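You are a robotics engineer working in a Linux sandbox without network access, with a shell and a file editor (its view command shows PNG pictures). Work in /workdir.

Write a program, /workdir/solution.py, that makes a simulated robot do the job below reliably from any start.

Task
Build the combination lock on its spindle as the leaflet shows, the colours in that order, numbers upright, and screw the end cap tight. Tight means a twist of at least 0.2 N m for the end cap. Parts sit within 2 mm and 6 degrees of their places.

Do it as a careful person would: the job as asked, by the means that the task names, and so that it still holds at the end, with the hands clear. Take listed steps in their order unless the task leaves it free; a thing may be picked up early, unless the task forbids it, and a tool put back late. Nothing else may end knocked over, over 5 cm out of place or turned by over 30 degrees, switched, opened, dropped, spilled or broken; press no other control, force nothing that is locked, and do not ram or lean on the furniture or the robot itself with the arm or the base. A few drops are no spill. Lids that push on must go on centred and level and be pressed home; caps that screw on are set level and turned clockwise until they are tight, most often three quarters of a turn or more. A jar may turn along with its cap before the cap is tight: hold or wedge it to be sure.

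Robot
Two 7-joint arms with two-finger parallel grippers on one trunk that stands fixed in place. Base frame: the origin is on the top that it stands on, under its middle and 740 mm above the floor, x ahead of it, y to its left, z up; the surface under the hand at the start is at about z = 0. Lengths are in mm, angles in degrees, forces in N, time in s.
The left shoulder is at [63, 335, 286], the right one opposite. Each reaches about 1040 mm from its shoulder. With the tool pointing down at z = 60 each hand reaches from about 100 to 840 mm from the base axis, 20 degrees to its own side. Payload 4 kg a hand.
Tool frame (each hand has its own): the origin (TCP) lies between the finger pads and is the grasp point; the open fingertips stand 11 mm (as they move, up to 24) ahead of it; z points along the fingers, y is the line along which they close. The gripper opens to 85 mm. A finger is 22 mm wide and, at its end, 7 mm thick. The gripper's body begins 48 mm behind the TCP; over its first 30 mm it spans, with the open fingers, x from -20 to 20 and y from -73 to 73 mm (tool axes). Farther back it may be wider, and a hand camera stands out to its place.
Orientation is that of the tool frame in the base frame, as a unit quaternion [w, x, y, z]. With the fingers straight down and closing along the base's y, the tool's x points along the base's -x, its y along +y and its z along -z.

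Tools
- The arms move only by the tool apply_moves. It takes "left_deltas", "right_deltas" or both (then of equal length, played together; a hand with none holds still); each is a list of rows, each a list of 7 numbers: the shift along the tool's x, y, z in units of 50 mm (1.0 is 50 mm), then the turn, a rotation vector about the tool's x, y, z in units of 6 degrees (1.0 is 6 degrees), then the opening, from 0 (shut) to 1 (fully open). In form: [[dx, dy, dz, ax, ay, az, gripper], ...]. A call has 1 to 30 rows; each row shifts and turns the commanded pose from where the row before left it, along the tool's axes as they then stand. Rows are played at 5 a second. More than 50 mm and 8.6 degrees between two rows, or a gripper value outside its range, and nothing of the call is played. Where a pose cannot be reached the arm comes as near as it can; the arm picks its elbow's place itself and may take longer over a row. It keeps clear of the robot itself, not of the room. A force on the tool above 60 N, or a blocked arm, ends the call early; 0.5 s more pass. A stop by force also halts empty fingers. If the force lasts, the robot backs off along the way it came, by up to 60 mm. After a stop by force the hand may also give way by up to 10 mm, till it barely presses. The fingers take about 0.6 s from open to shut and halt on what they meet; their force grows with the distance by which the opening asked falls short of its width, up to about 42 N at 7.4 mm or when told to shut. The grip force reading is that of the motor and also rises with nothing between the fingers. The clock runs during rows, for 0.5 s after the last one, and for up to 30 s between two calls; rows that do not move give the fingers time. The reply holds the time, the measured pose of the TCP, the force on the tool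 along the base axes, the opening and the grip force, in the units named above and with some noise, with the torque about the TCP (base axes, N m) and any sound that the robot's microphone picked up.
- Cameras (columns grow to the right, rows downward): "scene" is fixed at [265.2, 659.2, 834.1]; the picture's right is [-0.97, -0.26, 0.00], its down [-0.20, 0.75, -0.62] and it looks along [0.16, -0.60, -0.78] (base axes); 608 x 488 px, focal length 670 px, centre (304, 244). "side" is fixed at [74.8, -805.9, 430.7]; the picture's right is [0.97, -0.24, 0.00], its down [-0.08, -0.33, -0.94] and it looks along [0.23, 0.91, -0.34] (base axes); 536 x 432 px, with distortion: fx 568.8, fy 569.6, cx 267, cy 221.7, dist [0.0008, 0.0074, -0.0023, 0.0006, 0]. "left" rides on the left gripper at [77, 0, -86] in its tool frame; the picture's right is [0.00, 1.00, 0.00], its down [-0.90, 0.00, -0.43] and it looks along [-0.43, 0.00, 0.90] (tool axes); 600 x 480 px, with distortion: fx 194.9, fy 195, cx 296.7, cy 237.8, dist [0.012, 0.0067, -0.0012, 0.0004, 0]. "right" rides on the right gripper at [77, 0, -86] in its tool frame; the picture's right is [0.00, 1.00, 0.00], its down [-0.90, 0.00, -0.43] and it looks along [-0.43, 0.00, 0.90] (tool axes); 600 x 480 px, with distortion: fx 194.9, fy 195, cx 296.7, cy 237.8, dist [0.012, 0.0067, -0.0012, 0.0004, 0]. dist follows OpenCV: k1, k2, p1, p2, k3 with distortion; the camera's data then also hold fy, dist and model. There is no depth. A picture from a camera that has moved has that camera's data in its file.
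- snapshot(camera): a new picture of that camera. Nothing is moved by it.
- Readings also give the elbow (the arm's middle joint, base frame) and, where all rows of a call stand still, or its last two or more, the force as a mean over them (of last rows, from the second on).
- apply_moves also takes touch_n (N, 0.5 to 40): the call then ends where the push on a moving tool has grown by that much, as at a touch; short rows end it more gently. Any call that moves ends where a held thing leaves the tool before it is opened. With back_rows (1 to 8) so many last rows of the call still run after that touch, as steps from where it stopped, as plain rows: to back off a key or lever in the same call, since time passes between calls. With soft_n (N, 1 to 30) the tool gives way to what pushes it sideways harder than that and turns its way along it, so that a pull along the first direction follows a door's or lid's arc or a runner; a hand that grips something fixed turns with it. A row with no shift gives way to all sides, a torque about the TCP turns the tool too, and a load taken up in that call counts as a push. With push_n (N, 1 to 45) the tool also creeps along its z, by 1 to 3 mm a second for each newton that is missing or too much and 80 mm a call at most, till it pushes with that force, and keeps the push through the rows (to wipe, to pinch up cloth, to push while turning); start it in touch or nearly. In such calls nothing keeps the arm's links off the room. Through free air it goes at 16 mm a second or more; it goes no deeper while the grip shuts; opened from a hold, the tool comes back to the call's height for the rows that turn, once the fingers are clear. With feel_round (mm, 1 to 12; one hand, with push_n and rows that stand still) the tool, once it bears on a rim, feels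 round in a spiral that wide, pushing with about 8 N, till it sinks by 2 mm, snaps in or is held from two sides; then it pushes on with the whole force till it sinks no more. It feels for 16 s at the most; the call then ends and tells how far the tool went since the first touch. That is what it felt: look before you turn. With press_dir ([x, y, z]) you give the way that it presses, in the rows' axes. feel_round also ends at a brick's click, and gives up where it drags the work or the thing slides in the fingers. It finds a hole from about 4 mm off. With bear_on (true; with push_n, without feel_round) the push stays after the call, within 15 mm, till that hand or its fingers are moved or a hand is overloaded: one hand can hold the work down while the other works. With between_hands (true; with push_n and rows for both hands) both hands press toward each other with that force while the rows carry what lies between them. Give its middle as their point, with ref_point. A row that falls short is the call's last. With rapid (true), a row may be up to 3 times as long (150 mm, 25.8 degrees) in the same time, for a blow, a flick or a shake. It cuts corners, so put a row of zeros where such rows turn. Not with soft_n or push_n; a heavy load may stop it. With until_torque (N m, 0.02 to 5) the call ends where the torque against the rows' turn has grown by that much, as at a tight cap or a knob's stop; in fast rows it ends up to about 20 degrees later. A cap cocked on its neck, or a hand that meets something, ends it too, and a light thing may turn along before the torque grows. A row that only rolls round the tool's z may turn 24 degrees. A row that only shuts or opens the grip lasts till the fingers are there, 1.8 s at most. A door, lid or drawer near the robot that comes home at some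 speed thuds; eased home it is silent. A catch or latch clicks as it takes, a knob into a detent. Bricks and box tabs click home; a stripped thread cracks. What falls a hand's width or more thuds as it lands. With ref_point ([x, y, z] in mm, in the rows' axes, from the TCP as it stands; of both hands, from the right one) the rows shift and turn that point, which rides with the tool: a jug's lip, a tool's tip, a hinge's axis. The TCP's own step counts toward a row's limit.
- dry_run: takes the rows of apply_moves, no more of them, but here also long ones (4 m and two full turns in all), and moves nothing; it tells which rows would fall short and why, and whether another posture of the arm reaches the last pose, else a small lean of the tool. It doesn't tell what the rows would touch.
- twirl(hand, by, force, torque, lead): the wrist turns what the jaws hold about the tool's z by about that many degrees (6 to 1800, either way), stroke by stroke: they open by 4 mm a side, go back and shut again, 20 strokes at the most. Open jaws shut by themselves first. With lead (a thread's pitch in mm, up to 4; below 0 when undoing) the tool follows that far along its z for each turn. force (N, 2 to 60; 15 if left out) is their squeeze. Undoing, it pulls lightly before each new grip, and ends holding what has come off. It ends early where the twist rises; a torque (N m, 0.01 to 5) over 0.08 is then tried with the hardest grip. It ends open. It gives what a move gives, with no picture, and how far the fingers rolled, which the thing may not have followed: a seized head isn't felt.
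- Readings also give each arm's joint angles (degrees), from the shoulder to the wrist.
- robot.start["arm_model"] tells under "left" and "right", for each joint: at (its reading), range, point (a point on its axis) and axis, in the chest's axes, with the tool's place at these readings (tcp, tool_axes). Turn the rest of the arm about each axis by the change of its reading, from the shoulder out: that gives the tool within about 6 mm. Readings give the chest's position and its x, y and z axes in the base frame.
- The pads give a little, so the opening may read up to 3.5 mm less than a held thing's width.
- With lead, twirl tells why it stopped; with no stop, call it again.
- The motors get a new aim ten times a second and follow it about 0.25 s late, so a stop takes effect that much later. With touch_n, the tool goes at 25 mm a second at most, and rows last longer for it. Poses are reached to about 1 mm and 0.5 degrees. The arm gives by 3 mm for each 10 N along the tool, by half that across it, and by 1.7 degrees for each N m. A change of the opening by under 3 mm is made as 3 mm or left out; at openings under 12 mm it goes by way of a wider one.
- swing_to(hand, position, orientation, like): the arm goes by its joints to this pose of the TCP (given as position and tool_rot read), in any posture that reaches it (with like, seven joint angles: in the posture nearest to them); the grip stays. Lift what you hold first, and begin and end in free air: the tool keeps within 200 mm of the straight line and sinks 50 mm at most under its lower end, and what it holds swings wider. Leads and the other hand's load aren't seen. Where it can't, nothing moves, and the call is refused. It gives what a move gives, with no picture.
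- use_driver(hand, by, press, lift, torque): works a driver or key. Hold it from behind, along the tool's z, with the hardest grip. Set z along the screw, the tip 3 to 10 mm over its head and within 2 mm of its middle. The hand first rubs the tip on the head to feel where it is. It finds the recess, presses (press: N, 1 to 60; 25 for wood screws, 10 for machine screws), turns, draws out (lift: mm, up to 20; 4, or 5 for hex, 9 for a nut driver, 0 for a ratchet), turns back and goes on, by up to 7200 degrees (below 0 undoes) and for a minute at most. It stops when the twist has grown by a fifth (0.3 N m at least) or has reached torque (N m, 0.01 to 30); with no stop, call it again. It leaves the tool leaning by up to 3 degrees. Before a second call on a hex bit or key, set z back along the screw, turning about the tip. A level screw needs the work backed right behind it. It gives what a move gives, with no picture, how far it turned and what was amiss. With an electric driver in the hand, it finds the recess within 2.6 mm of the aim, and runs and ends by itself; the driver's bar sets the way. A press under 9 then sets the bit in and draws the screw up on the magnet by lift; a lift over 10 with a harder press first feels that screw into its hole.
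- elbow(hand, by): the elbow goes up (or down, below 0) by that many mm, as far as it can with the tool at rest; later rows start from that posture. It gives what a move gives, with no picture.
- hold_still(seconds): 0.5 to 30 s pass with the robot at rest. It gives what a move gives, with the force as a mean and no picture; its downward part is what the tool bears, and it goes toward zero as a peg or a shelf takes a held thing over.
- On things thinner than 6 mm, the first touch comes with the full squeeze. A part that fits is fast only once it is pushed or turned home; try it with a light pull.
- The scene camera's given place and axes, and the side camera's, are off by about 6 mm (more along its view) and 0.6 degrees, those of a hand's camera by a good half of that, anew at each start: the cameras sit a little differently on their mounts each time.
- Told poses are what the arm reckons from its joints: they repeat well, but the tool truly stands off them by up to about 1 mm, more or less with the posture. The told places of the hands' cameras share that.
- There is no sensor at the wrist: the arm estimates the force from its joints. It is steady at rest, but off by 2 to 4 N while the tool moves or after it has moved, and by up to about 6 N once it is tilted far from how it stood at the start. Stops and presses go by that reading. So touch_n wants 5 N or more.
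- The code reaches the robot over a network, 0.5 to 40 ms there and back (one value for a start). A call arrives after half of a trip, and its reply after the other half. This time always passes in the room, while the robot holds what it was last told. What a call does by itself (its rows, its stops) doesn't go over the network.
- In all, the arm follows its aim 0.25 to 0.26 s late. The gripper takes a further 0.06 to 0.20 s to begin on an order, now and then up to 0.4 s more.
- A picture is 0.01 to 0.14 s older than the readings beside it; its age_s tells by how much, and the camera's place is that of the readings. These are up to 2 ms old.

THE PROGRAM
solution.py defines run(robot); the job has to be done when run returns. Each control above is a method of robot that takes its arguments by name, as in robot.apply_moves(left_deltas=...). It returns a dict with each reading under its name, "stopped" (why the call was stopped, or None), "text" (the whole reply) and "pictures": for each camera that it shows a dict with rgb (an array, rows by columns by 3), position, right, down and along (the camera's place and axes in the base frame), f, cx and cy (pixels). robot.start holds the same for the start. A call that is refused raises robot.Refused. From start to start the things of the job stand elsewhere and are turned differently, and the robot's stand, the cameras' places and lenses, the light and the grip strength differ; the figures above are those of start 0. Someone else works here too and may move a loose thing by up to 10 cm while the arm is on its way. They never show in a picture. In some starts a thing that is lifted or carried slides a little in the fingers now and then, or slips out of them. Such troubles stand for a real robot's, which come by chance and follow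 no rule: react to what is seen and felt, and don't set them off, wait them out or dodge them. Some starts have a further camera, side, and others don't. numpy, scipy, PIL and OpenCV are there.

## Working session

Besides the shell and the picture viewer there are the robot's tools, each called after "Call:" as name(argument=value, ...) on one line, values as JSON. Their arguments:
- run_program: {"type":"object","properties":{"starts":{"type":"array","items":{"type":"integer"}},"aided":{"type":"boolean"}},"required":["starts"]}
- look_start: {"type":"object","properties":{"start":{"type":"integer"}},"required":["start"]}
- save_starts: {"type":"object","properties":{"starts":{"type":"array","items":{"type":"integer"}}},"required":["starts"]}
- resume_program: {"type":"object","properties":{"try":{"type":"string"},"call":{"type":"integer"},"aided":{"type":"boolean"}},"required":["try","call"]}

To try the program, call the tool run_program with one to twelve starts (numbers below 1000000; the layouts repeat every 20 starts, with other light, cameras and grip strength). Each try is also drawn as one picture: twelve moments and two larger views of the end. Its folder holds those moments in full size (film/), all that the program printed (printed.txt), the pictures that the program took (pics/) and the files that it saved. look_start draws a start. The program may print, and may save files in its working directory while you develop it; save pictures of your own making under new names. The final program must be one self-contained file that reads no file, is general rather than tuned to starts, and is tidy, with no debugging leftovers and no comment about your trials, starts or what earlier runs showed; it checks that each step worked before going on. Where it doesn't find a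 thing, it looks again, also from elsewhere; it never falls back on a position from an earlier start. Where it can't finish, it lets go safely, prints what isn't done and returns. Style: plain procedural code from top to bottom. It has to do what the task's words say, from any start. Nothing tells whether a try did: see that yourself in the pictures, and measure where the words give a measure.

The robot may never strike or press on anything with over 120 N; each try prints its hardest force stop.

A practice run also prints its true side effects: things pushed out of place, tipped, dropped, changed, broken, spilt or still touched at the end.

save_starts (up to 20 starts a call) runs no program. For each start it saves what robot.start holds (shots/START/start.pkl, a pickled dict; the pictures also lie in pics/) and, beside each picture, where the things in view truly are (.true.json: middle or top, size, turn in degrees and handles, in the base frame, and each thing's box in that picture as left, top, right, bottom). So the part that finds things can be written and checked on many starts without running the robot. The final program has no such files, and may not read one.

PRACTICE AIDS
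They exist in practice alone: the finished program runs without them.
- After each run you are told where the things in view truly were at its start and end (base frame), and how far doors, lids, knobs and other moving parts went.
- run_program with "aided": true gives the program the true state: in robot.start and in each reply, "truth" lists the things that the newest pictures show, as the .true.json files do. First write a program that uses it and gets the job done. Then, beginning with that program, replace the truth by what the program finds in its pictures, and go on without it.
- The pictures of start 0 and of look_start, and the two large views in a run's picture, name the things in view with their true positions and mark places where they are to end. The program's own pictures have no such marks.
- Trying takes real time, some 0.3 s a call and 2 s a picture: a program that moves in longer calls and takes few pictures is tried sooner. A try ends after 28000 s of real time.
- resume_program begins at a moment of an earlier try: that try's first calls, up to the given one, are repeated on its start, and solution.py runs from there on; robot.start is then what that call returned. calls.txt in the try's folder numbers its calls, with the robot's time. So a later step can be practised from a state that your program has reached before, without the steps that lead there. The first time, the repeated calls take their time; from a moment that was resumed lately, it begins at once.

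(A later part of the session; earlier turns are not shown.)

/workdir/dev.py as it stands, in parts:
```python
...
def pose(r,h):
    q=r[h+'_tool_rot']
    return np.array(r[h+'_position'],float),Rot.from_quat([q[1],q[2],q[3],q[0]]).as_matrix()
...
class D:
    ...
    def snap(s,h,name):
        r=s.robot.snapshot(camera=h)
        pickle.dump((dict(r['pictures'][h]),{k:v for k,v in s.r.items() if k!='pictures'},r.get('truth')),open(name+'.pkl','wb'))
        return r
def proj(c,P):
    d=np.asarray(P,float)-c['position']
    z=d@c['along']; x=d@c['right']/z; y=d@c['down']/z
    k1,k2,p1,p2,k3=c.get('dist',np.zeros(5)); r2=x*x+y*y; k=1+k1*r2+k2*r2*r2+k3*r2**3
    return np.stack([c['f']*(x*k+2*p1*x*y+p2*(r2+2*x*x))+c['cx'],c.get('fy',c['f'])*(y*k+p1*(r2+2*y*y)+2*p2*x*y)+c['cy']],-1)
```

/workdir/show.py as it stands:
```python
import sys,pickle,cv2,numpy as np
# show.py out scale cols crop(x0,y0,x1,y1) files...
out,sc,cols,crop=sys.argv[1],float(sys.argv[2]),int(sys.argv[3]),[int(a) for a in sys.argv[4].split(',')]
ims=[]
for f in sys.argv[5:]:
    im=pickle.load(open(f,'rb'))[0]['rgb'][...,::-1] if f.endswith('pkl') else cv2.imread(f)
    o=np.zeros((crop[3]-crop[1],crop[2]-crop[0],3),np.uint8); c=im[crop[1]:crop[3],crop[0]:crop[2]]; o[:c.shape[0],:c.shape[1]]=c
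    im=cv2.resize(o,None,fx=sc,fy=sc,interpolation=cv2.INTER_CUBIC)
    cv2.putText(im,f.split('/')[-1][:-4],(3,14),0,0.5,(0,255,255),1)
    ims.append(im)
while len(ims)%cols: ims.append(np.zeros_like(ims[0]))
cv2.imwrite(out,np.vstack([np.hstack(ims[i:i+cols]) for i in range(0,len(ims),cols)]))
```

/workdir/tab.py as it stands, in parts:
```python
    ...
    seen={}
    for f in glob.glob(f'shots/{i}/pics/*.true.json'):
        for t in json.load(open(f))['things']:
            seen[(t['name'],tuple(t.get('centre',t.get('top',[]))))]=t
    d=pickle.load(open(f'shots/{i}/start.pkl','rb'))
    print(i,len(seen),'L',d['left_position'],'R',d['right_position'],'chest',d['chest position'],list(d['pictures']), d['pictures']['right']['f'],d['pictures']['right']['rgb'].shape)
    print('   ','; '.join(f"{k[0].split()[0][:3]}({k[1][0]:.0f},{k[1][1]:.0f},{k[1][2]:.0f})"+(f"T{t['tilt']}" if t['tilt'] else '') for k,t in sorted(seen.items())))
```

```bash
cd /workdir; cut -c1-260 runs/005_start1/printed.txt | head -36
```

```text
go left [400. 400. 250.] err [ 0.2 -0.6  0.2] [ 0.    0.   -0.32]  3.0 [7.9, 9.0, 22.8, 108.4, -3.9, 63.3, -73.3] [1.2, 1.4, -1.0] 85.3 0.0
go right [ 300. -100.  250.] err [ 0.  -0.2  0.5] [0.16 0.   0.16]  5.9 [56.0, 6.9, 14.2, 110.4, -2.1, 62.8, 49.1] [-1.4, 2.2, 1.1] 85.3 0.0
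go right [235.   0. 185.] err [-0.2 -0.7  0.9] [-0.16 -0.   -0.08]  7.4 [70.4, 17.2, 10.8, 110.7, -3.9, 52.6, 32.2] [0.0, 1.0, -0.1] 85.3 0.1
go right [235.   -11.47 181.38] err [ 0.4  -0.23  0.52] [0.08 0.15 0.05]  9.9 [25.5, 8.8, -14.3, 139.8, -72.8, 25.6, 116.6] [1.3, 1.3, 0.6] 85.3 0.0
go right [226.89  -8.11 181.38] err [-0.49  0.01  0.82] [-0.03 -0.04  0.1 ]  13.7 [19.4, 15.5, -68.1, 142.3, -90.5, -35.0, 62.5] [1.1, 2.7, 0.8] 85.3 0.0
go right [235.   0. 185.] err [-0.2  0.1  0.2] [0.21 0.09 0.03]  15.8 [12.6, 41.9, -79.6, 109.2, -135.3, -68.8, 116.7] [1.1, 1.2, 0.5] 85.3 0.1
go right [235.   0. 185.] err [-0.1 -0.   0.8] [ 0.11 -0.23 -0.  ]  17.8 [15.9, 33.9, -68.5, 109.2, -143.8, -62.2, 80.6] [-0.3, 0.6, 0.1] 85.3 0.1
go right [223.53  -0.   181.38] err [ 0.07 -0.4   0.52] [ 0.14 -0.17 -0.07]  19.6 [54.7, 28.2, -50.7, 122.0, -118.2, -69.2, 36.8] [-0.3, 0.8, 0.1] 85.3 0.0
go right [226.89   8.11 181.38] err [ 0.31 -0.01  0.72] [-0.   -0.03 -0.  ]  21.5 [60.0, 39.1, -39.4, 97.1, -136.8, -87.2, 19.8] [1.5, 0.5, -0.1] 85.3 0.1
go right [235.   0. 185.] err [ 0.2 -0.2  0.3] [-0.19 -0.17 -0.18]  23.3 [22.4, 27.4, -55.2, 109.1, -153.3, -57.6, 45.3] [-0.2, -0.6, -1.2] 85.3 0.1
go right [235.   0. 185.] err [-0.6 -0.   0.4] [-0.16 -0.    0.08]  25.3 [29.3, 23.4, -43.9, 109.3, -160.3, -55.1, 7.7] [1.8, 1.1, -1.1] 85.3 0.1
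go right [235.    11.47 181.38] err [-0.2   0.13  1.02] [-0.08 -0.11  0.2 ]  27.1 [53.3, 46.6, -33.9, 79.0, -153.5, -97.7, -1.2] [1.1, 0.4, 0.6] 85.3 0.1
go right [ 300. -100.  250.] err [ 0.2 -0.1  0.9] [ 0.11 -0.11  0.23]  30.1 [-15.8, 27.8, -83.6, 108.5, -150.6, -70.6, 102.7] [-0.6, 0.8, -1.0] 85.3 0.0
go right [ 278. -234.  185.] err [-0.2 -0.1  1. ] [ 0.  0. -0.]  31.6 [-47.9, 30.4, -97.0, 130.0, -144.3, -59.5, 109.8] [-0.2, 1.4, 0.9] 85.3 0.0
go right [ 278. -234.   49.] err [-0.1  0.3  1.2] [ 0.  0. -0.]  33.2 [-16.6, 38.8, -56.7, 142.6, -110.8, -34.2, 81.5] [-0.1, 1.1, 0.8] 85.3 0.1
go right [ 268.   -234.     46.32] err [10.6   1.2   4.28] [-0.22 26.56 -0.06]  35.0 [-23.1, 63.2, -86.0, 145.1, -100.0, -68.0, 60.5] [0.8, 1.1, -0.8] 85.3 0.0
go right [ 278. -234.   49.] err [10.6  1.2 -0.3] [-0.13 26.61 -0.04]  37.2 [-29.4, 87.0, -92.7, 117.9, -120.5, -91.6, 135.6] [-0.7, 2.5, 0.5] 85.3 0.1
go right [ 278. -234.  185.] err [ 72.1   2.  -14.5] [-0.12 26.6  -0.23]  39.2 [-29.4, 67.1, -91.8, 100.8, -138.1, -96.0, 107.8] [0.4, 1.7, 1.2] 85.3 0.1
go right [ 397. -128.  189.] err [ 61.5   1.8 -69.1] [-0.12 26.6  -0.12]  40.8 [-9.4, 74.9, -83.4, 73.9, -130.2, -99.9, 114.8] [-0.4, 0.8, -0.1] 85.3 0.1
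go right [ 397. -128.   53.] err [ 11.    1.9 -29.9] [-0.12 24.71 -0.  ]  42.3 [-12.1, 81.3, -79.2, 89.8, -122.9, -86.2, 107.0] [11.0, -2.2, 52.3] 86.1 1.0
go right [ 387.   -128.     50.32] err [ 14.4    2.6  -30.02] [-0.13 25.19 -0.39]  43.9 [-10.3, 69.2, -75.4, 118.5, -97.5, -69.3, 74.8] [20.5, -0.8, 42.3] 86.1 0.9
go right [ 397. -128.   53.] err [ -8.   -6.9 -32. ] [ -3.99   8.74 -25.3 ] stopped in row 5 (right hand): the force on the tool passed its limit  45.4 [-13.3, 80.8, -85.4, 108.1, -106.8, -84.2, 106.8] [-3.5, 1.2, 4.9] 86.3 1.4
go right [ 397. -128.  189.] err [  9.6 -10.1 -27.9] [1.49 0.46 0.69]  47.0 [-18.4, 64.0, -96.4, 107.5, -117.2, -86.4, 90.7] [1.0, 1.4, -0.1] 85.3 0.1
go right [370. -44. 185.] err [  8.4  -9.8 -26.1] [1.37 0.57 0.8 ]  48.4 [-4.6, 62.7, -92.4, 103.2, -117.4, -84.6, 82.6] [0.1, 1.0, -0.1] 85.3 0.0
go right [370. -44.  49.] err [  6.7  -6.7 -26.4] [1.49 0.46 0.8 ]  49.9 [-1.7, 74.6, -80.1, 110.2, -101.6, -74.2, 75.1] [0.9, 0.8, 0.6] 85.3 0.1
go right [360.   -44.    46.32] err [  9.2   -6.8  -21.72] [ 1.04 -0.02  0.99]  51.5 [17.0, 69.5, -69.0, 130.9, -74.3, -85.4, 31.9] [3.6, 0.4, 6.9] 85.7 0.2
go right [370. -44.  49.] err [  6.4  -7.  -26.2] [1.39 0.83 1.05]  54.0 [-1.2, 70.7, -75.8, 110.1, -104.7, -69.1, 122.1] [-1.4, 1.1, 0.2] 85.3 0.1
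go right [370. -44. 185.] err [  8.5  -9.9 -26.1] [1.26 0.46 0.69]  56.0 [-4.4, 53.3, -81.6, 103.2, -125.4, -74.2, 89.4] [-0.1, 0.6, 0.6] 85.3 0.1
go right [345.  55. 189.] err [  7.2 -10.  -23.9] [1.15 0.46 0.8 ]  57.3 [12.2, 55.0, -77.5, 92.4, -125.6, -77.2, 83.9] [0.9, 0.3, -0.5] 85.3 0.1
go right [345.  55.  53.] err [  5.5  -7.2 -24.2] [1.26 0.57 0.8 ]  58.8 [15.5, 65.8, -67.2, 99.4, -112.5, -64.1, 75.8] [-0.2, 1.2, 0.0] 85.3 0.0
go right [335.    55.    50.32] err [  5.4   -7.6  -23.32] [1.48 0.57 1.11]  60.4 [36.7, 58.1, -52.3, 116.8, -85.7, -67.5, 32.8] [1.3, -0.2, -2.5] 85.3 0.0
go right [345.  55.  53.] err [  5.   -7.5 -23.7] [1.44 0.72 0.8 ]  62.7 [13.1, 73.3, -77.4, 99.4, -105.2, -73.7, 117.3] [0.0, 0.1, -0.7] 85.3 0.0
go right [345.  55. 189.] err [  6.6 -10.1 -23.2] [1.26 0.57 0.8 ]  64.7 [11.7, 57.5, -81.3, 92.4, -122.9, -79.9, 81.9] [0.4, 1.0, -1.5] 85.3 0.1
go right [ 350. -250.  250.] err [ 12.7 -10.8 -30.6] [1.26 0.57 0.92]  67.6 [-43.5, 55.1, -107.4, 115.4, -129.4, -87.5, 104.0] [0.6, 1.5, -0.6] 85.3 0.0
go left [400. 300. 250.] err [ 0.1 -0.2  0. ] [-0.23  0.23 -0.11]  70.5 [10.3, 8.4, 6.5, 108.6, -1.2, 63.2, -3.2] [1.1, 0.8, -0.7] 85.3 0.0
go left [290. 300. 135.] err [-0.7 -0.3  0.1] [ 0.11 -0.11  0.11]  72.0 [11.6, 7.0, 4.7, 138.3, -0.8, 34.6, -6.3] [1.0, 0.5, 0.7] 85.3 0.1
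```

View /workdir/runs/005_start1/film.png

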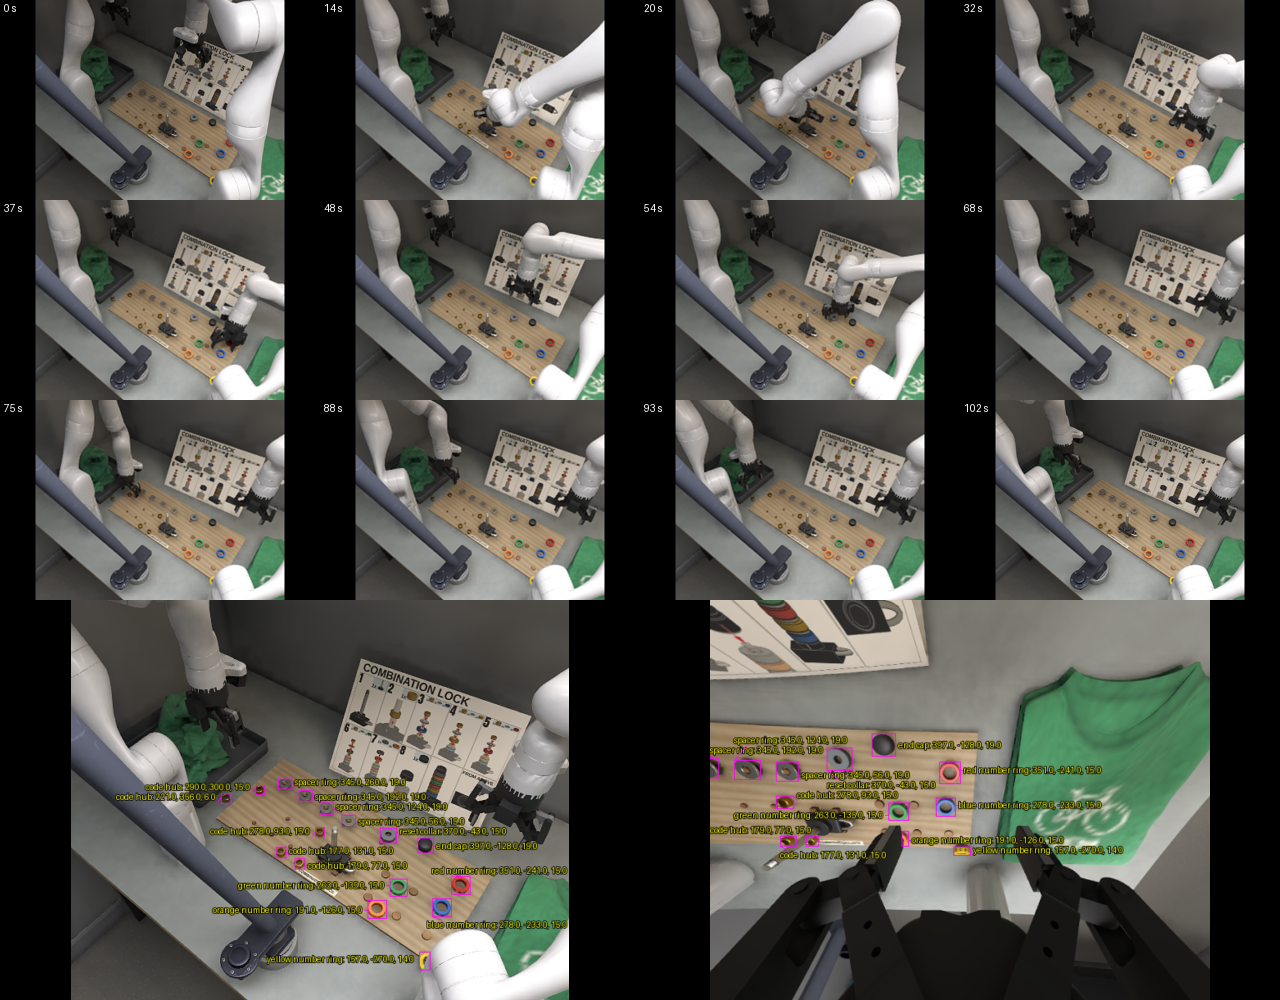

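```bash
cd /workdir; python3 show.py v/a.png 2.6 5 225,170,375,330 runs/005_start1/s{0,1,2,3,4,5,6,7,8,9}.pkl runs/005_start1/{hubU0,hubU1,blue0,spacer1,collar0}.pkl; python3 - <<'E'
from dev import *
import cv2
out=[]
for n,P in [('hubU2',[290,300,15]),('hubU3',[290,300,15]),('hubU0',[290,300,15]),('hubD2',[221,356,6]),('hubD3',[221,356,6]),('hubD0',[221,356,6])]:
    c,r,_=pickle.load(open(f'runs/005_start1/{n}.pkl','rb'))
    u,v=proj(c,P); w=int(195*24/np.linalg.norm(c['position']-P))+4
    out.append(cv2.resize(cv2.getRectSubPix(c['rgb'][...,::-1].copy(),(2*w,2*w),(u,v)),(320,320),interpolation=cv2.INTER_CUBIC))
a=cv2.imread('v/a.png'); b=np.hstack(out); b=np.pad(b,((0,0),(0,a.shape[1]-b.shape[1]),(0,0)))
cv2.imwrite('v/a.png',np.vstack([a,b]))
E
```

```text
(no output)
```

View /workdir/v/a.png

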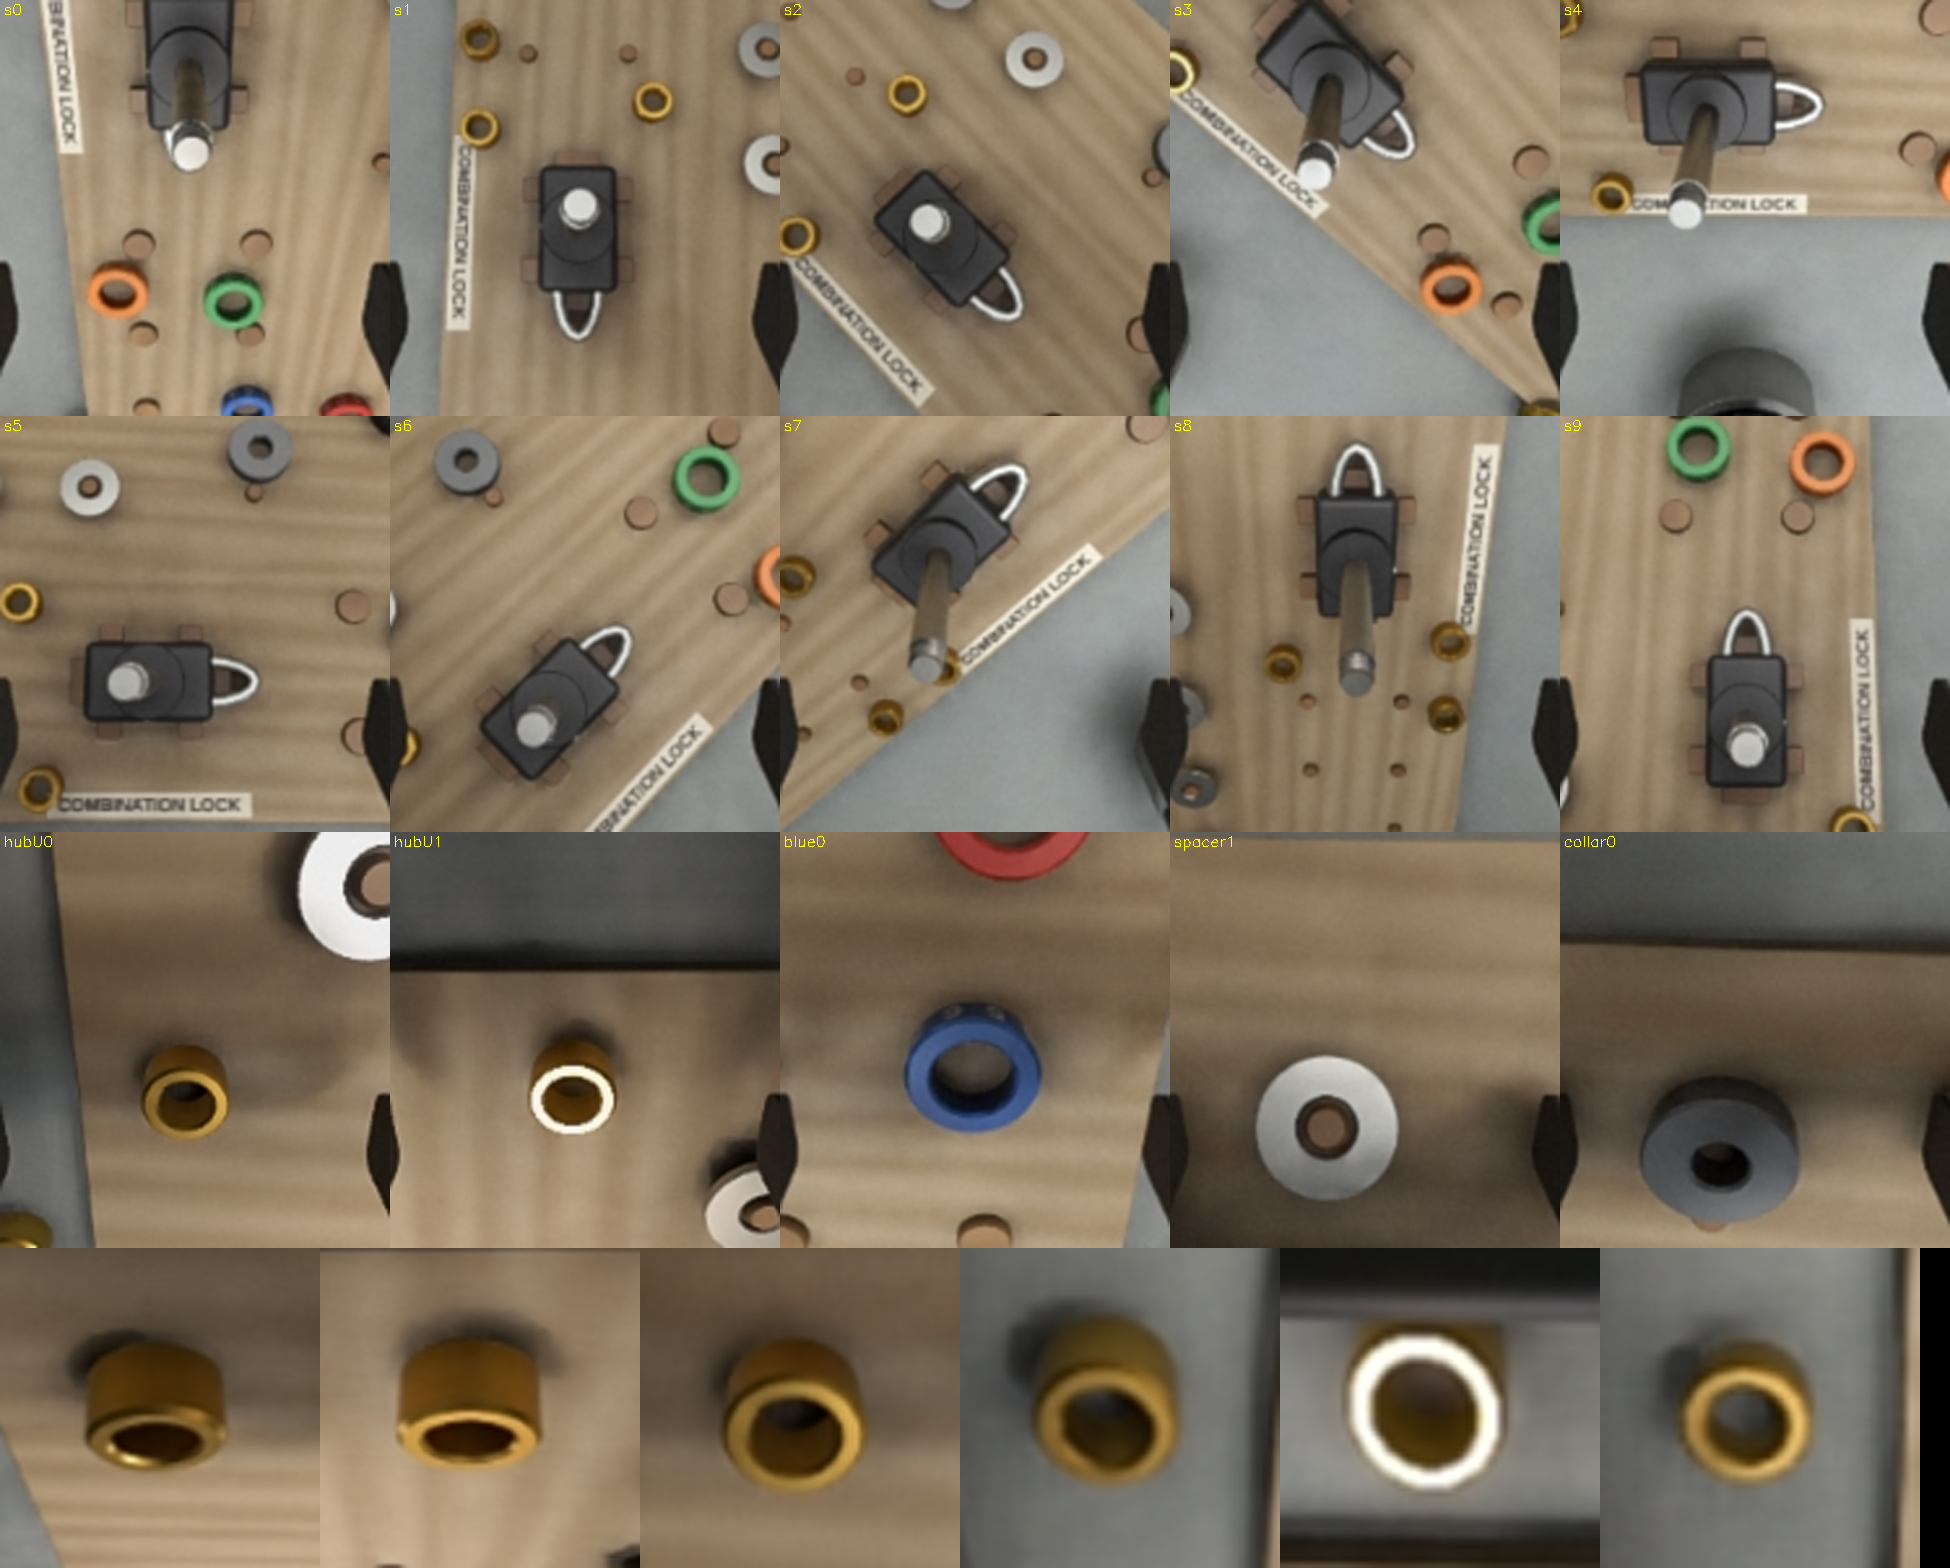

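```bash
cd /workdir; cat > m1.py <<'E'
from dev import *
import cv2
from scipy.optimize import least_squares
from scipy.ndimage import map_coordinates
def load(f): return pickle.load(open(f,'rb'))
def edgept(img,uv,n,reach=2.0):
    t=np.arange(-reach,reach+.01,.1)
    P=uv[:,None]+t[None,:,None]*n[:,None]
    pr=np.stack([map_coordinates(img[...,k].astype(float),[P[...,1],P[...,0]],order=3) for k in range(3)],-1)
    g=np.linalg.norm(np.gradient(pr,axis=1),axis=-1)
    return uv+t[g.argmax(1)][:,None]*n,g.max(1)
ph=np.linspace(0,2*np.pi,40,endpoint=False); E=np.stack([np.cos(ph),np.sin(ph),0*ph],1)
guess=[(73,58.5),(73,79),(56,85.5),(56,66),(48,82),(49,102),(56,120),(56,96),(72,101),(72,127)]
views=[];obs=[]
for i in range(10):
    c,r,_=load(f'runs/005_start1/s{i}.pkl')
    u=np.array(guess[i])+[225,170]-0.3
    pts=u+6.5*E[:,:2]
    for it in range(4):
        n=(pts-pts.mean(0)); n/=np.linalg.norm(n,axis=1)[:,None]
        q,g=edgept(c['rgb'],pts,n,1.5)
        (x,y),(a,b),an=cv2.fitEllipse(q.astype(np.float32))
        Rm=Rot.from_euler('z',an,degrees=True).as_matrix()[:2,:2]
        pts=np.array([x,y])+(E[:,:2]*[a/2,b/2])@Rm.T
    views.append((c,r)); obs.append((x,y,max(a,b)))
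obs=np.array(obs)
def cam(c,r,x,mode):
    A=np.array([c['right'],c['down'],c['along']]).T; p=c['position']
    if mode=='tcp':
        P,R=pose(r,'right'); p=P+R@[77,0,-86.6]
    A2=A@Rot.from_rotvec(np.radians(x[3:6])).as_matrix()
    return dict(c,position=p+A@x[:3],right=A2[:,0],down=A2[:,1],along=A2[:,2])
for mode in ['cam','tcp']:
    f=lambda x:np.concatenate([((np.array([proj(cam(c,r,x[3:],mode),x[:3]) for c,r in views])-obs[:,:2])/.3).ravel(),x[3:6]/3,x[6:]/.35])
    s=least_squares(f,[225,10,140,0,0,0,0,0,0]); print(mode,s.x,'rms px',np.sqrt((s.fun[:20]**2).mean())*.3); print(s.fun[:20]*.3)
    print('tip dia',np.array([o[2]*((s.x[:3]-cam(c,r,s.x[3:],mode)['position'])@c['along'])/195 for o,(c,r) in zip(obs,views)]))
def radial(f,P,R):
    c,r,_=load(f); P=np.array(P,float)
    for it in range(5):
        uv=proj(c,P+R*E); n=proj(c,P+(R+1)*E)-uv; n/=np.linalg.norm(n,axis=1)[:,None]
        q,g=edgept(c['rgb'],uv,n,[9,5,3,2,2][it])
        P=least_squares(lambda x:((proj(c,x+R*E)-q)*n).sum(1),P,loss='soft_l1',f_scale=.3).x
    rs=np.arange(3,R+3,.25)
    pr=np.array([[np.median(map_coordinates(c['rgb'][...,k].astype(float),proj(c,P+x*E).T[::-1],order=3)) for k in range(3)] for x in rs])
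    g=np.linalg.norm(np.gradient(pr,axis=0),axis=1)
    print(f,P,'edges at dia',[(2*rs[i],round(g[i])) for i in range(1,len(rs)-1) if g[i]>g[i-1] and g[i]>=g[i+1] and g[i]>2])
radial('runs/005_start1/spacer1.pkl',[345,56,20],16.5)
radial('runs/005_start1/hubD0.pkl',[221,356,12],11)
radial('runs/005_start1/hubU0.pkl',[290,300,21],10.5)
radial('runs/002_start0/a5.pkl',[334,84,21],10.5)
radial('runs/005_start1/blue0.pkl',[278,-234,21],18.3)
radial('runs/002_start0/a3.pkl',[308,-197,21],18.3)
radial('runs/005_start1/collar0.pkl',[370,-43,20],18.3)
E
python3 m1.py
```

```text
cam [234.69  18.2  137.12  -0.71  -1.42  -0.53  -0.72   0.19   0.54] rms px 0.6734423494151106
[-0.55 -0.   -0.52  0.32  0.44  0.2   0.19 -1.34  0.46 -0.74 -0.66  0.4   0.61 -0.41  0.87  0.71 -0.06  1.54 -0.75 -0.49]
tip dia [10.39 10.21 10.81 10.98 10.13 12.87 11.34 13.22 14.06 12.95]
tcp [235.21  19.29 136.19  -0.09  -1.81  -1.22  -0.75  -0.02   0.6 ] rms px 0.7127921908723062
[-0.27 -0.31 -0.63  0.39  0.31  0.25  0.23 -1.1   0.74 -0.84 -0.9   0.69  0.59 -0.7   0.67  0.67 -0.28  1.75 -0.47 -0.61]
tip dia [10.5  10.33 10.9  11.1  10.25 13.   11.47 13.33 14.18 13.09]
runs/005_start1/spacer1.pkl [345.1   53.82  20.66] edges at dia [(np.float64(8.5), 19), (np.float64(11.0), 4), (np.float64(12.5), 5), (np.float64(15.0), 54), (np.float64(33.0), 39), (np.float64(35.5), 3)]
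runs/005_start1/hubD0.pkl [197.72 363.45 -38.56] edges at dia [(np.float64(7.0), 3), (np.float64(8.5), 2), (np.float64(11.0), 3), (np.float64(18.0), 15), (np.float64(19.5), 12), (np.float64(21.5), 9), (np.float64(23.5), 16), (np.float64(24.5), 13)]
runs/005_start1/hubU0.pkl [276.65 302.56   3.62] edges at dia [(np.float64(12.0), 4), (np.float64(14.0), 2), (np.float64(18.0), 26), (np.float64(20.0), 6), (np.float64(22.0), 16), (np.float64(24.0), 10)]Traceback (most recent call last):
  File "/workdir/m1.py", line 50, in <module>
    radial('runs/002_start0/a5.pkl',[334,84,21],10.5)
    ~~~~~~^^^^^^^^^^^^^^^^^^^^^^^^^^^^^^^^^^^^^^^^^^^
  File "/workdir/m1.py", line 38, in radial
    c,r,_=load(f); P=np.array(P,float)
    ^^^^^
ValueError: not enough values to unpack (expected 3, got 2)
```

```bash
cd /workdir; cat > m2.py <<'E'
from dev import *
import cv2,json,glob
out=[]
for i in [0,1,2,4,7,8,9,12,14,17,18,19]:
    d=pickle.load(open(f'shots/{i}/start.pkl','rb'))
    sp=[t['centre'] for f in glob.glob(f'shots/{i}/pics/*.true.json') for t in json.load(open(f))['things'] if 'spacer' in t['name']]
    o=np.array(min(sp,key=lambda c:c[1]))-[110,36,19]
    s=2.
    y,x=np.meshgrid(np.arange(620,-620,-s),np.arange(420,-260,-s))
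    P=np.stack([x+o[0],y+o[1],0*x],-1)
    ims=[]
    for h in ['left','right']:
        c=d['pictures'][h]; uv=proj(c,P).astype(np.float32)
        ims.append(cv2.remap(c['rgb'][...,::-1].copy(),uv[...,0],uv[...,1],cv2.INTER_LINEAR))
    m=(P[...,1]>(d['left_position'][1]+d['right_position'][1])/2)[...,None]
    im=np.where(m,ims[0],ims[1]).copy()
    for k in range(-600,601,100): cv2.line(im,(int((620-k)/s),0),(int((620-k)/s),999),(0,255,255) if k==0 else (0,120,0),1)
    for k in range(-200,401,100): cv2.line(im,(0,int((420-k)/s)),(999,int((420-k)/s)),(0,255,255) if k==0 else (0,120,0),1)
    cv2.putText(im,f'{i} {o[:2]}',(5,20),0,0.6,(0,0,255),2)
    out.append(im)
cv2.imwrite('v/a.png',np.vstack([np.hstack(out[i:i+3]) for i in range(0,12,3)]))
E
python3 m2.py
```

```text
(no output)
```

View /workdir/v/a.png

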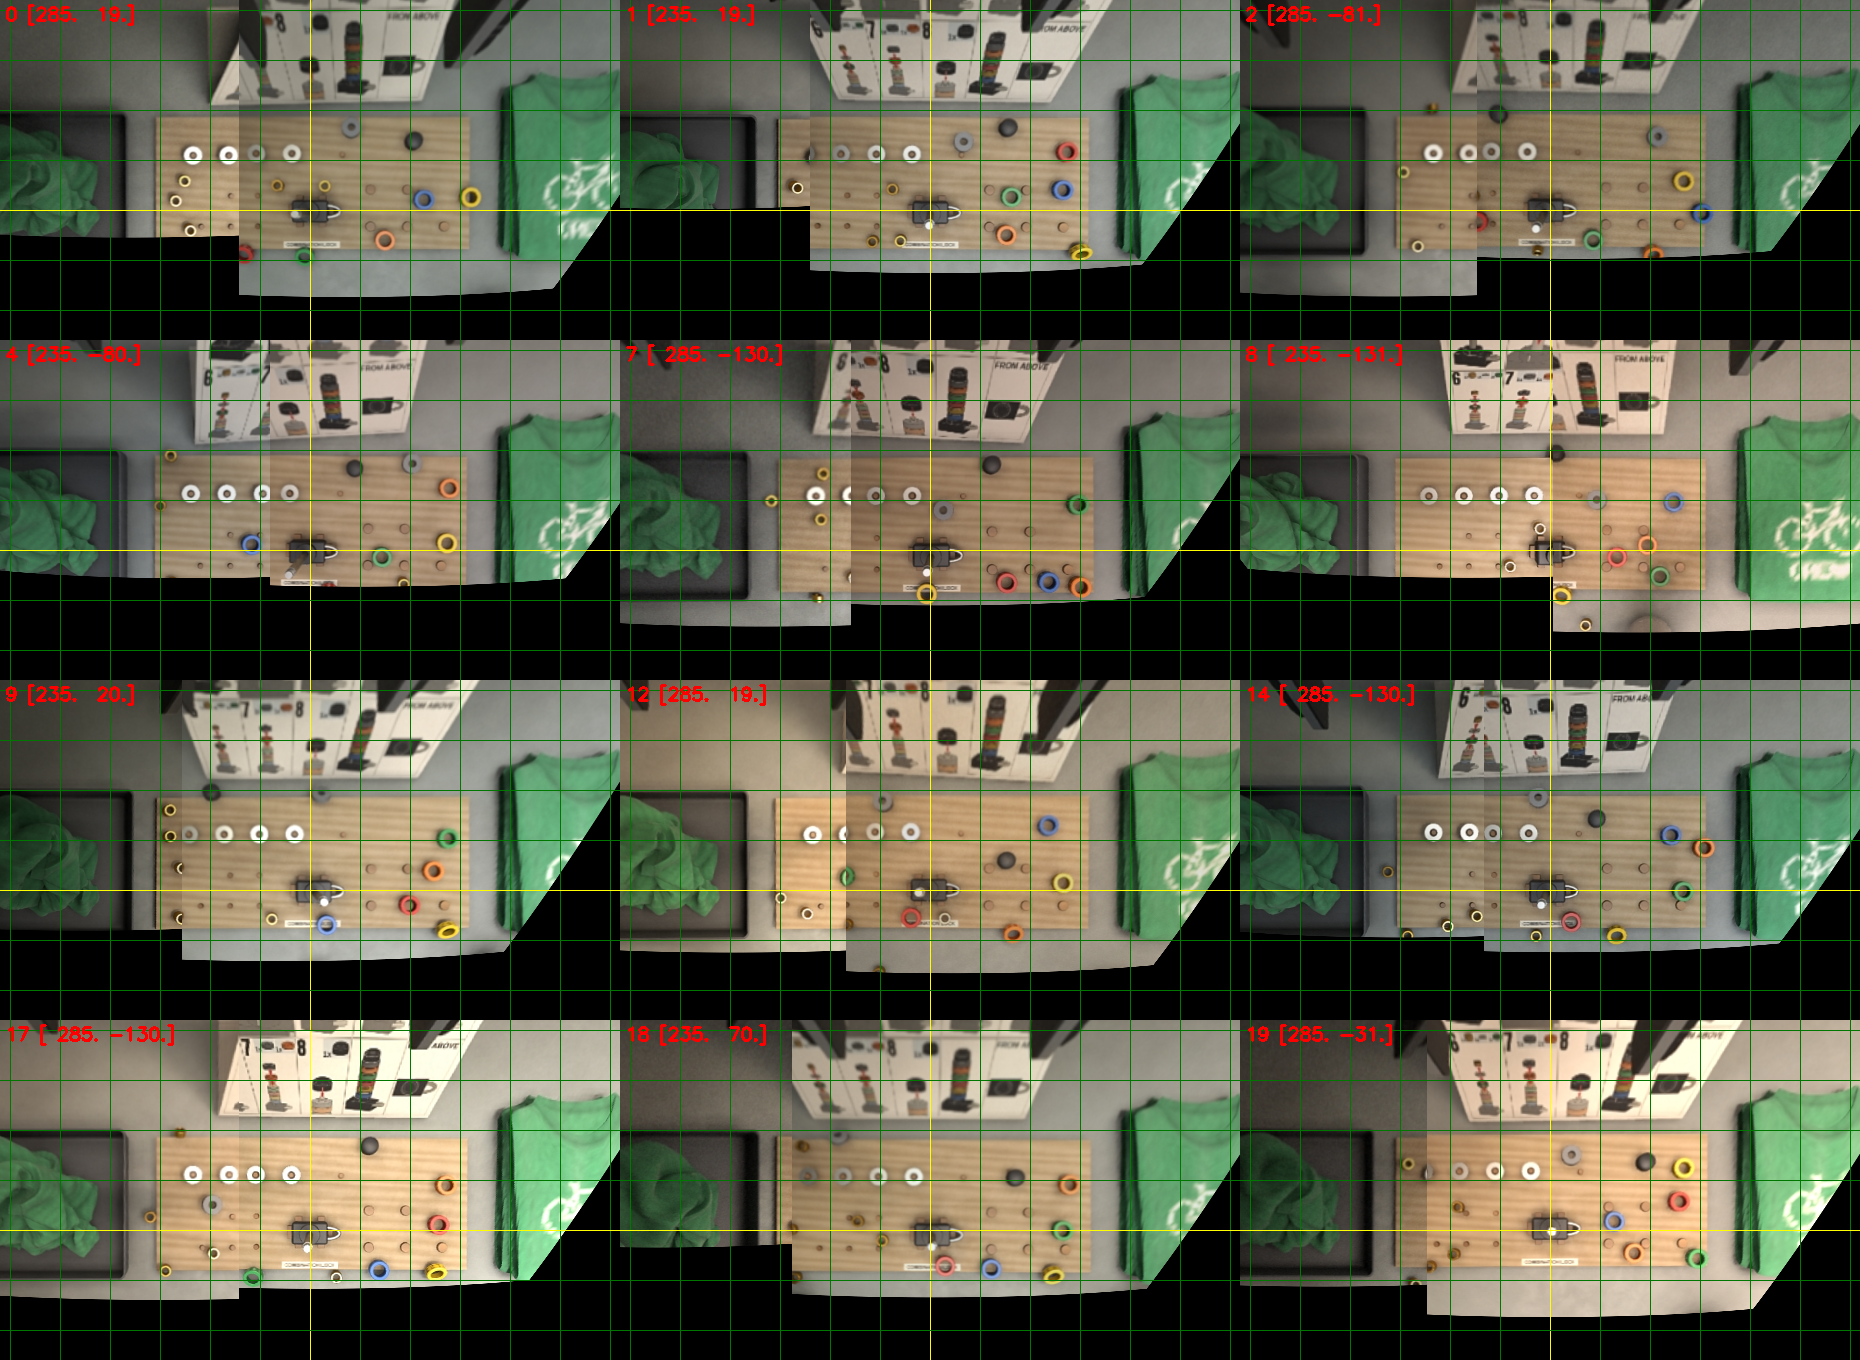

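```bash
cd /workdir
cat > part_motion.py <<'E'
import itertools

import cv2
import numpy as np
from scipy.ndimage import map_coordinates
from scipy.spatial.transform import Rotation

UP = np.array([0.0, 0.0, 1.0])
HANDS = ("left", "right")
FULL_OPENING = 85.0
TRAVEL_Z = 185.0


class Unfinished(Exception):
    """The job cannot be carried on."""


# ---------------------------------------------------------------- geometry

def unit(v):
    return v / (np.linalg.norm(v, axis=-1, keepdims=True) + 1e-12)


def rotation(vector_deg):
    return Rotation.from_rotvec(vector_deg, degrees=True).as_matrix()


def turn_between(axes_a, axes_b):
    """Rotation vector in degrees, in the axes of a, that takes a to b."""
    return Rotation.from_matrix(axes_a.T @ axes_b).as_rotvec(degrees=True)


def angle_between(a, b):
    return np.degrees(np.arccos(np.clip(unit(a) @ unit(b), -1, 1)))


def tool_axes(heading, lean, axis=UP):
    """Tool axes with the camera towards `heading`, the fingers leaning that way off `axis`."""
    level = np.array([np.cos(np.radians(heading)), np.sin(np.radians(heading)), 0.0])
    y = unit(np.cross(level, axis))
    out = np.cross(axis, y)
    s, c = np.sin(np.radians(lean)), np.cos(np.radians(lean))
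    return np.column_stack([c * out + s * axis, y, s * out - c * axis])


def heading_of(axes):
    return np.degrees(np.arctan2(axes[0, 1], -axes[1, 1]))


def wrap(degrees):
    return (degrees + 180.0) % 360.0 - 180.0


def fingertip(opening):
    """How far the fingertips stand ahead of the TCP at this opening."""
    return np.interp(opening, [0, 22, 37, 50, 68, 85], [24.0, 24.2, 23.0, 21.0, 16.8, 11.0])


# ---------------------------------------------------------------- arms

def measured(job, hand):
    w, x, y, z = job["reading"][hand + "_tool_rot"]
    return np.array(job["reading"][hand + "_position"], float), Rotation.from_quat([x, y, z, w]).as_matrix()


def describe_arm(start, hand):
    model = start["arm_model"][hand]
    points = np.array(model["point"], float) + start["chest position"]
    tcp = np.array(model["tcp"], float) + start["chest position"]
    return {"shoulder": np.append(points[0, :2], points[1, 2]),
            "upper": np.linalg.norm(points[3] - points[1]),
            "fore": np.linalg.norm(points[5] - points[3]),
            "hand": np.linalg.norm(tcp - points[5])}


def posture(arm, position, axes):
    """Elbow bend, wrist bend, wrist roll and forearm roll for this pose, with the elbow up."""
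    reach = position - arm["hand"] * axes[:, 2] - arm["shoulder"]
    span = np.linalg.norm(reach)
    cosine = (span ** 2 - arm["upper"] ** 2 - arm["fore"] ** 2) / (2 * arm["upper"] * arm["fore"])
    bend = np.arccos(np.clip(cosine, -1, 1))
    dip = np.arctan2(arm["upper"] * np.sin(bend), arm["fore"] + arm["upper"] * np.cos(bend))
    side = unit(np.cross(UP, reach))
    forearm = rotation(side * np.degrees(dip)) @ unit(reach)
    roll = np.degrees(np.arctan2(forearm @ axes[:, 1], forearm @ axes[:, 0]))
    twist = angle_between(side, np.cross(forearm, axes[:, 2]))
    return np.degrees(bend), angle_between(forearm, axes[:, 2]), roll, twist


def leeway(arm, position, axes):
    """Degrees left before a joint nears its end or the arm nears a singular posture."""
    bend, wrist, roll, twist = posture(arm, position, axes)
    return min(143 - bend, bend - 20, wrist - 15, 113 - wrist, 168 - abs(roll), 110 - twist)


def resync(job, hand):
    job["aim"][hand] = measured(job, hand)


def rows_through(pose, waypoints, grip, step, turn):
    position, axes = pose
    rows = []
    for goal, goal_axes in waypoints:
        spin = turn_between(axes, goal_axes)
        count = int(max(1, np.ceil(np.linalg.norm(goal - position) / step), np.ceil(np.linalg.norm(spin) / turn)))
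        for i in range(count):
            shift = (axes @ rotation(spin * i / count)).T @ (goal - position) / count
            rows.append([*map(float, shift / 50), *map(float, spin / count / 6), grip])
        position, axes = goal, goal_axes
    return rows


def follow(job, hand, waypoints, step=35.0, turn=8.0, **options):
    """Move through the waypoints. Returns whether the hand got to the last one."""
    rows = rows_through(job["aim"][hand], waypoints, job["grip"][hand], step, turn)
    for first in range(0, len(rows), 30):
        position, axes = job["aim"][hand]
        for row in rows[first:first + 30]:
            position, axes = position + axes @ np.array(row[:3]) * 50, axes @ rotation(np.array(row[3:6]) * 6)
        job["reading"] = job["robot"].apply_moves(**{hand + "_deltas": rows[first:first + 30]}, **options)
        job["aim"][hand] = position, axes
        at, at_axes = measured(job, hand)
        if (job["reading"]["stopped"] or np.linalg.norm(at - position) > 2.5
                or np.linalg.norm(turn_between(axes, at_axes)) > 1.5):
            resync(job, hand)
            return False
    return True


def shift(job, hand, offset, **options):
    position, axes = job["aim"][hand]
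    return follow(job, hand, [(position + offset, axes)], **options)


def set_opening(job, hand, opening):
    job["grip"][hand] = float(np.clip(opening / FULL_OPENING, 0, 1))
    job["reading"] = job["robot"].apply_moves(**{hand + "_deltas": [[0, 0, 0, 0, 0, 0, job["grip"][hand]]]})
    return job["reading"][hand + "_opening"]


def arc(arm, start, end, sag):
    """Poses from start to end that roll the wrist the way round that stays within its range.

    With `sag` the tool is brought towards upright in the middle of the way."""
    def bearing(position):
        return np.degrees(np.arctan2(*(position - arm["shoulder"])[1::-1]))

    headings = [bearing(p) + wrap(heading_of(a) - bearing(p)) for p, a in (start, end)]
    leans = [Rotation.from_matrix(a @ tool_axes(h, 0).T).as_rotvec(degrees=True) @ tool_axes(h, 0)
             for (_, a), h in zip((start, end), headings)]
    count = int(np.ceil(max(np.linalg.norm(end[0] - start[0]) / 33, abs(headings[1] - headings[0]) / 7,
                            np.linalg.norm(leans[1] - leans[0]) / 7, 1)))
    poses = []
    for t in np.arange(1, count + 1) / count:
        lean = ((1 - t) * leans[0] + t * leans[1]) * (1 - sag * np.sin(np.pi * t))
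        axes = tool_axes((1 - t) * headings[0] + t * headings[1], 0) @ rotation(lean)
        position = (1 - t) * start[0] + t * end[0]
        span = np.linalg.norm((position - arm["shoulder"])[:2])
        position = position + sag * np.sin(np.pi * t) * UP * max(0.0, 330 - span)
        poses.append((position, axes))
    return poses


def travel(job, hand, position, axes):
    """Rise to the travel height, cross over and come down on the pose."""
    arm = job["arm"][hand]
    for _ in range(3):
        here, here_axes = job["aim"][hand]
        start = (np.append(here[:2], max(here[2], TRAVEL_Z)), here_axes)
        end = (np.append(position[:2], max(position[2], TRAVEL_Z)), axes)
        routes = [arc(arm, start, end, sag) for sag in (0.0, 0.5, 1.0)]
        route = max(routes, key=lambda poses: min(10.0, *(leeway(arm, *pose) for pose in poses)))
        if follow(job, hand, [start] * bool(start[0][2] > here[2]) + route):
            return position[2] >= TRAVEL_Z or follow(job, hand, [(position, axes)], step=25.0)
    return False


def begin(robot):
    job = {"robot": robot, "reading": robot.start, "aim": {}, "grip": {}, "arm": {}}
    for hand in HANDS:
        job["arm"][hand] = describe_arm(robot.start, hand)
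        job["grip"][hand] = float(min(1.0, robot.start[hand + "_opening"] / FULL_OPENING))
        resync(job, hand)
    return job
E
python3 - <<'E'
import pickle,numpy as np
from part_motion import *
class R: start=pickle.load(open('shots/0/start.pkl','rb'))
job=begin(R)
print(job['arm'])
for h in HANDS: print(h,posture(job['arm'][h],*job['aim'][h]),R.start[h+'_joint angles'],heading_of(job['aim'][h][1]))
print(tool_axes(180,0).round(2)); print(tool_axes(30,33).round(2),np.linalg.det(tool_axes(30,33)),heading_of(tool_axes(30,33)))
for S in [(235,-131),(235,70),(285,-131),(285,70)]:
  for h in HANDS:
    print(S,h,' '.join(f"{hd}:{min(leeway(job['arm'][h],np.array([*S,z]),tool_axes(hd,33)) for z in (65,185)):.0f}" for hd in range(-180,180,20)))
E
```

```text
{'left': {'shoulder': array([ 59.9, 329.9, 285.9]), 'upper': np.float64(420.83925672398954), 'fore': np.float64(314.4599497551318), 'hand': np.float64(309.50029079146276)}, 'right': {'shoulder': array([  59.9, -330.1,  285.9]), 'upper': np.float64(420.8171574448931), 'fore': np.float64(314.48047634153687), 'hand': np.float64(309.5000807754338)}}
left (np.float64(78.8225806239463), np.float64(83.17932830067288), np.float64(173.58684555400677), np.float64(0.00011479366880998443)) [27.8, 22.3, 52.1, 80.2, -17.5, 85.9, -156.5] 180.0
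right (np.float64(86.20584210610262), np.float64(78.9090487123414), np.float64(138.52175196506184), np.float64(0.0001151328877811768)) [34.4, 15.3, -9.2, 85.9, 2.4, 79.0, 136.3] 180.0
[[-1.  0. -0.]
 [ 0.  1.  0.]
 [ 0. -0. -1.]]
[[ 0.73  0.5   0.47]
 [ 0.42 -0.87  0.27]
 [ 0.54  0.   -0.84]] 0.9999999999979999 29.999999999999996
(235, -131) left -180:27 -160:34 -140:31 -120:18 -100:7 -80:-41 -60:-46 -40:4 -20:17 0:30 20:34 40:28 60:18 80:8 100:-5 120:-6 140:7 160:17
(235, -131) right -180:3 -160:-3 -140:-9 -120:-8 -100:-2 -80:3 -60:6 -40:5 -20:-4 0:-10 20:-28 40:-58 60:-54 80:-24 100:-8 120:-2 140:5 160:6
(235, 70) left -180:8 -160:12 -140:11 -120:4 -100:-11 -80:-33 -60:-64 -40:-46 -20:-11 0:-2 20:9 40:12 60:10 80:4 100:-3 120:-10 140:-6 160:2
(235, 70) right -180:21 -160:13 -140:3 -120:-8 -100:-4 -80:7 -60:16 -40:24 -20:28 0:25 20:15 40:-15 60:-57 80:-42 100:1 120:18 140:29 160:27
(285, -131) left -180:23 -160:35 -140:36 -120:22 -100:10 -80:-23 -60:-58 -40:-3 -20:14 0:27 20:38 40:30 60:18 80:7 100:-1 120:-9 140:2 160:11
(285, -131) right -180:3 -160:-4 -140:-11 -120:-5 -100:2 -80:8 -60:10 -40:9 -20:-1 0:-8 20:-38 40:-68 60:-43 80:-10 100:-3 120:8 140:11 160:8
(285, 70) left -180:8 -160:14 -140:16 -120:13 -100:1 -80:-18 -60:-53 -40:-56 -20:-22 0:-0 20:12 40:16 60:14 80:9 100:1 120:-7 140:-8 160:1
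(285, 70) right -180:21 -160:11 -140:0 -120:-12 -100:-0 -80:11 -60:20 -40:28 -20:32 0:23 20:13 40:-24 60:-69 80:-26 100:12 120:22 140:32 160:28
```

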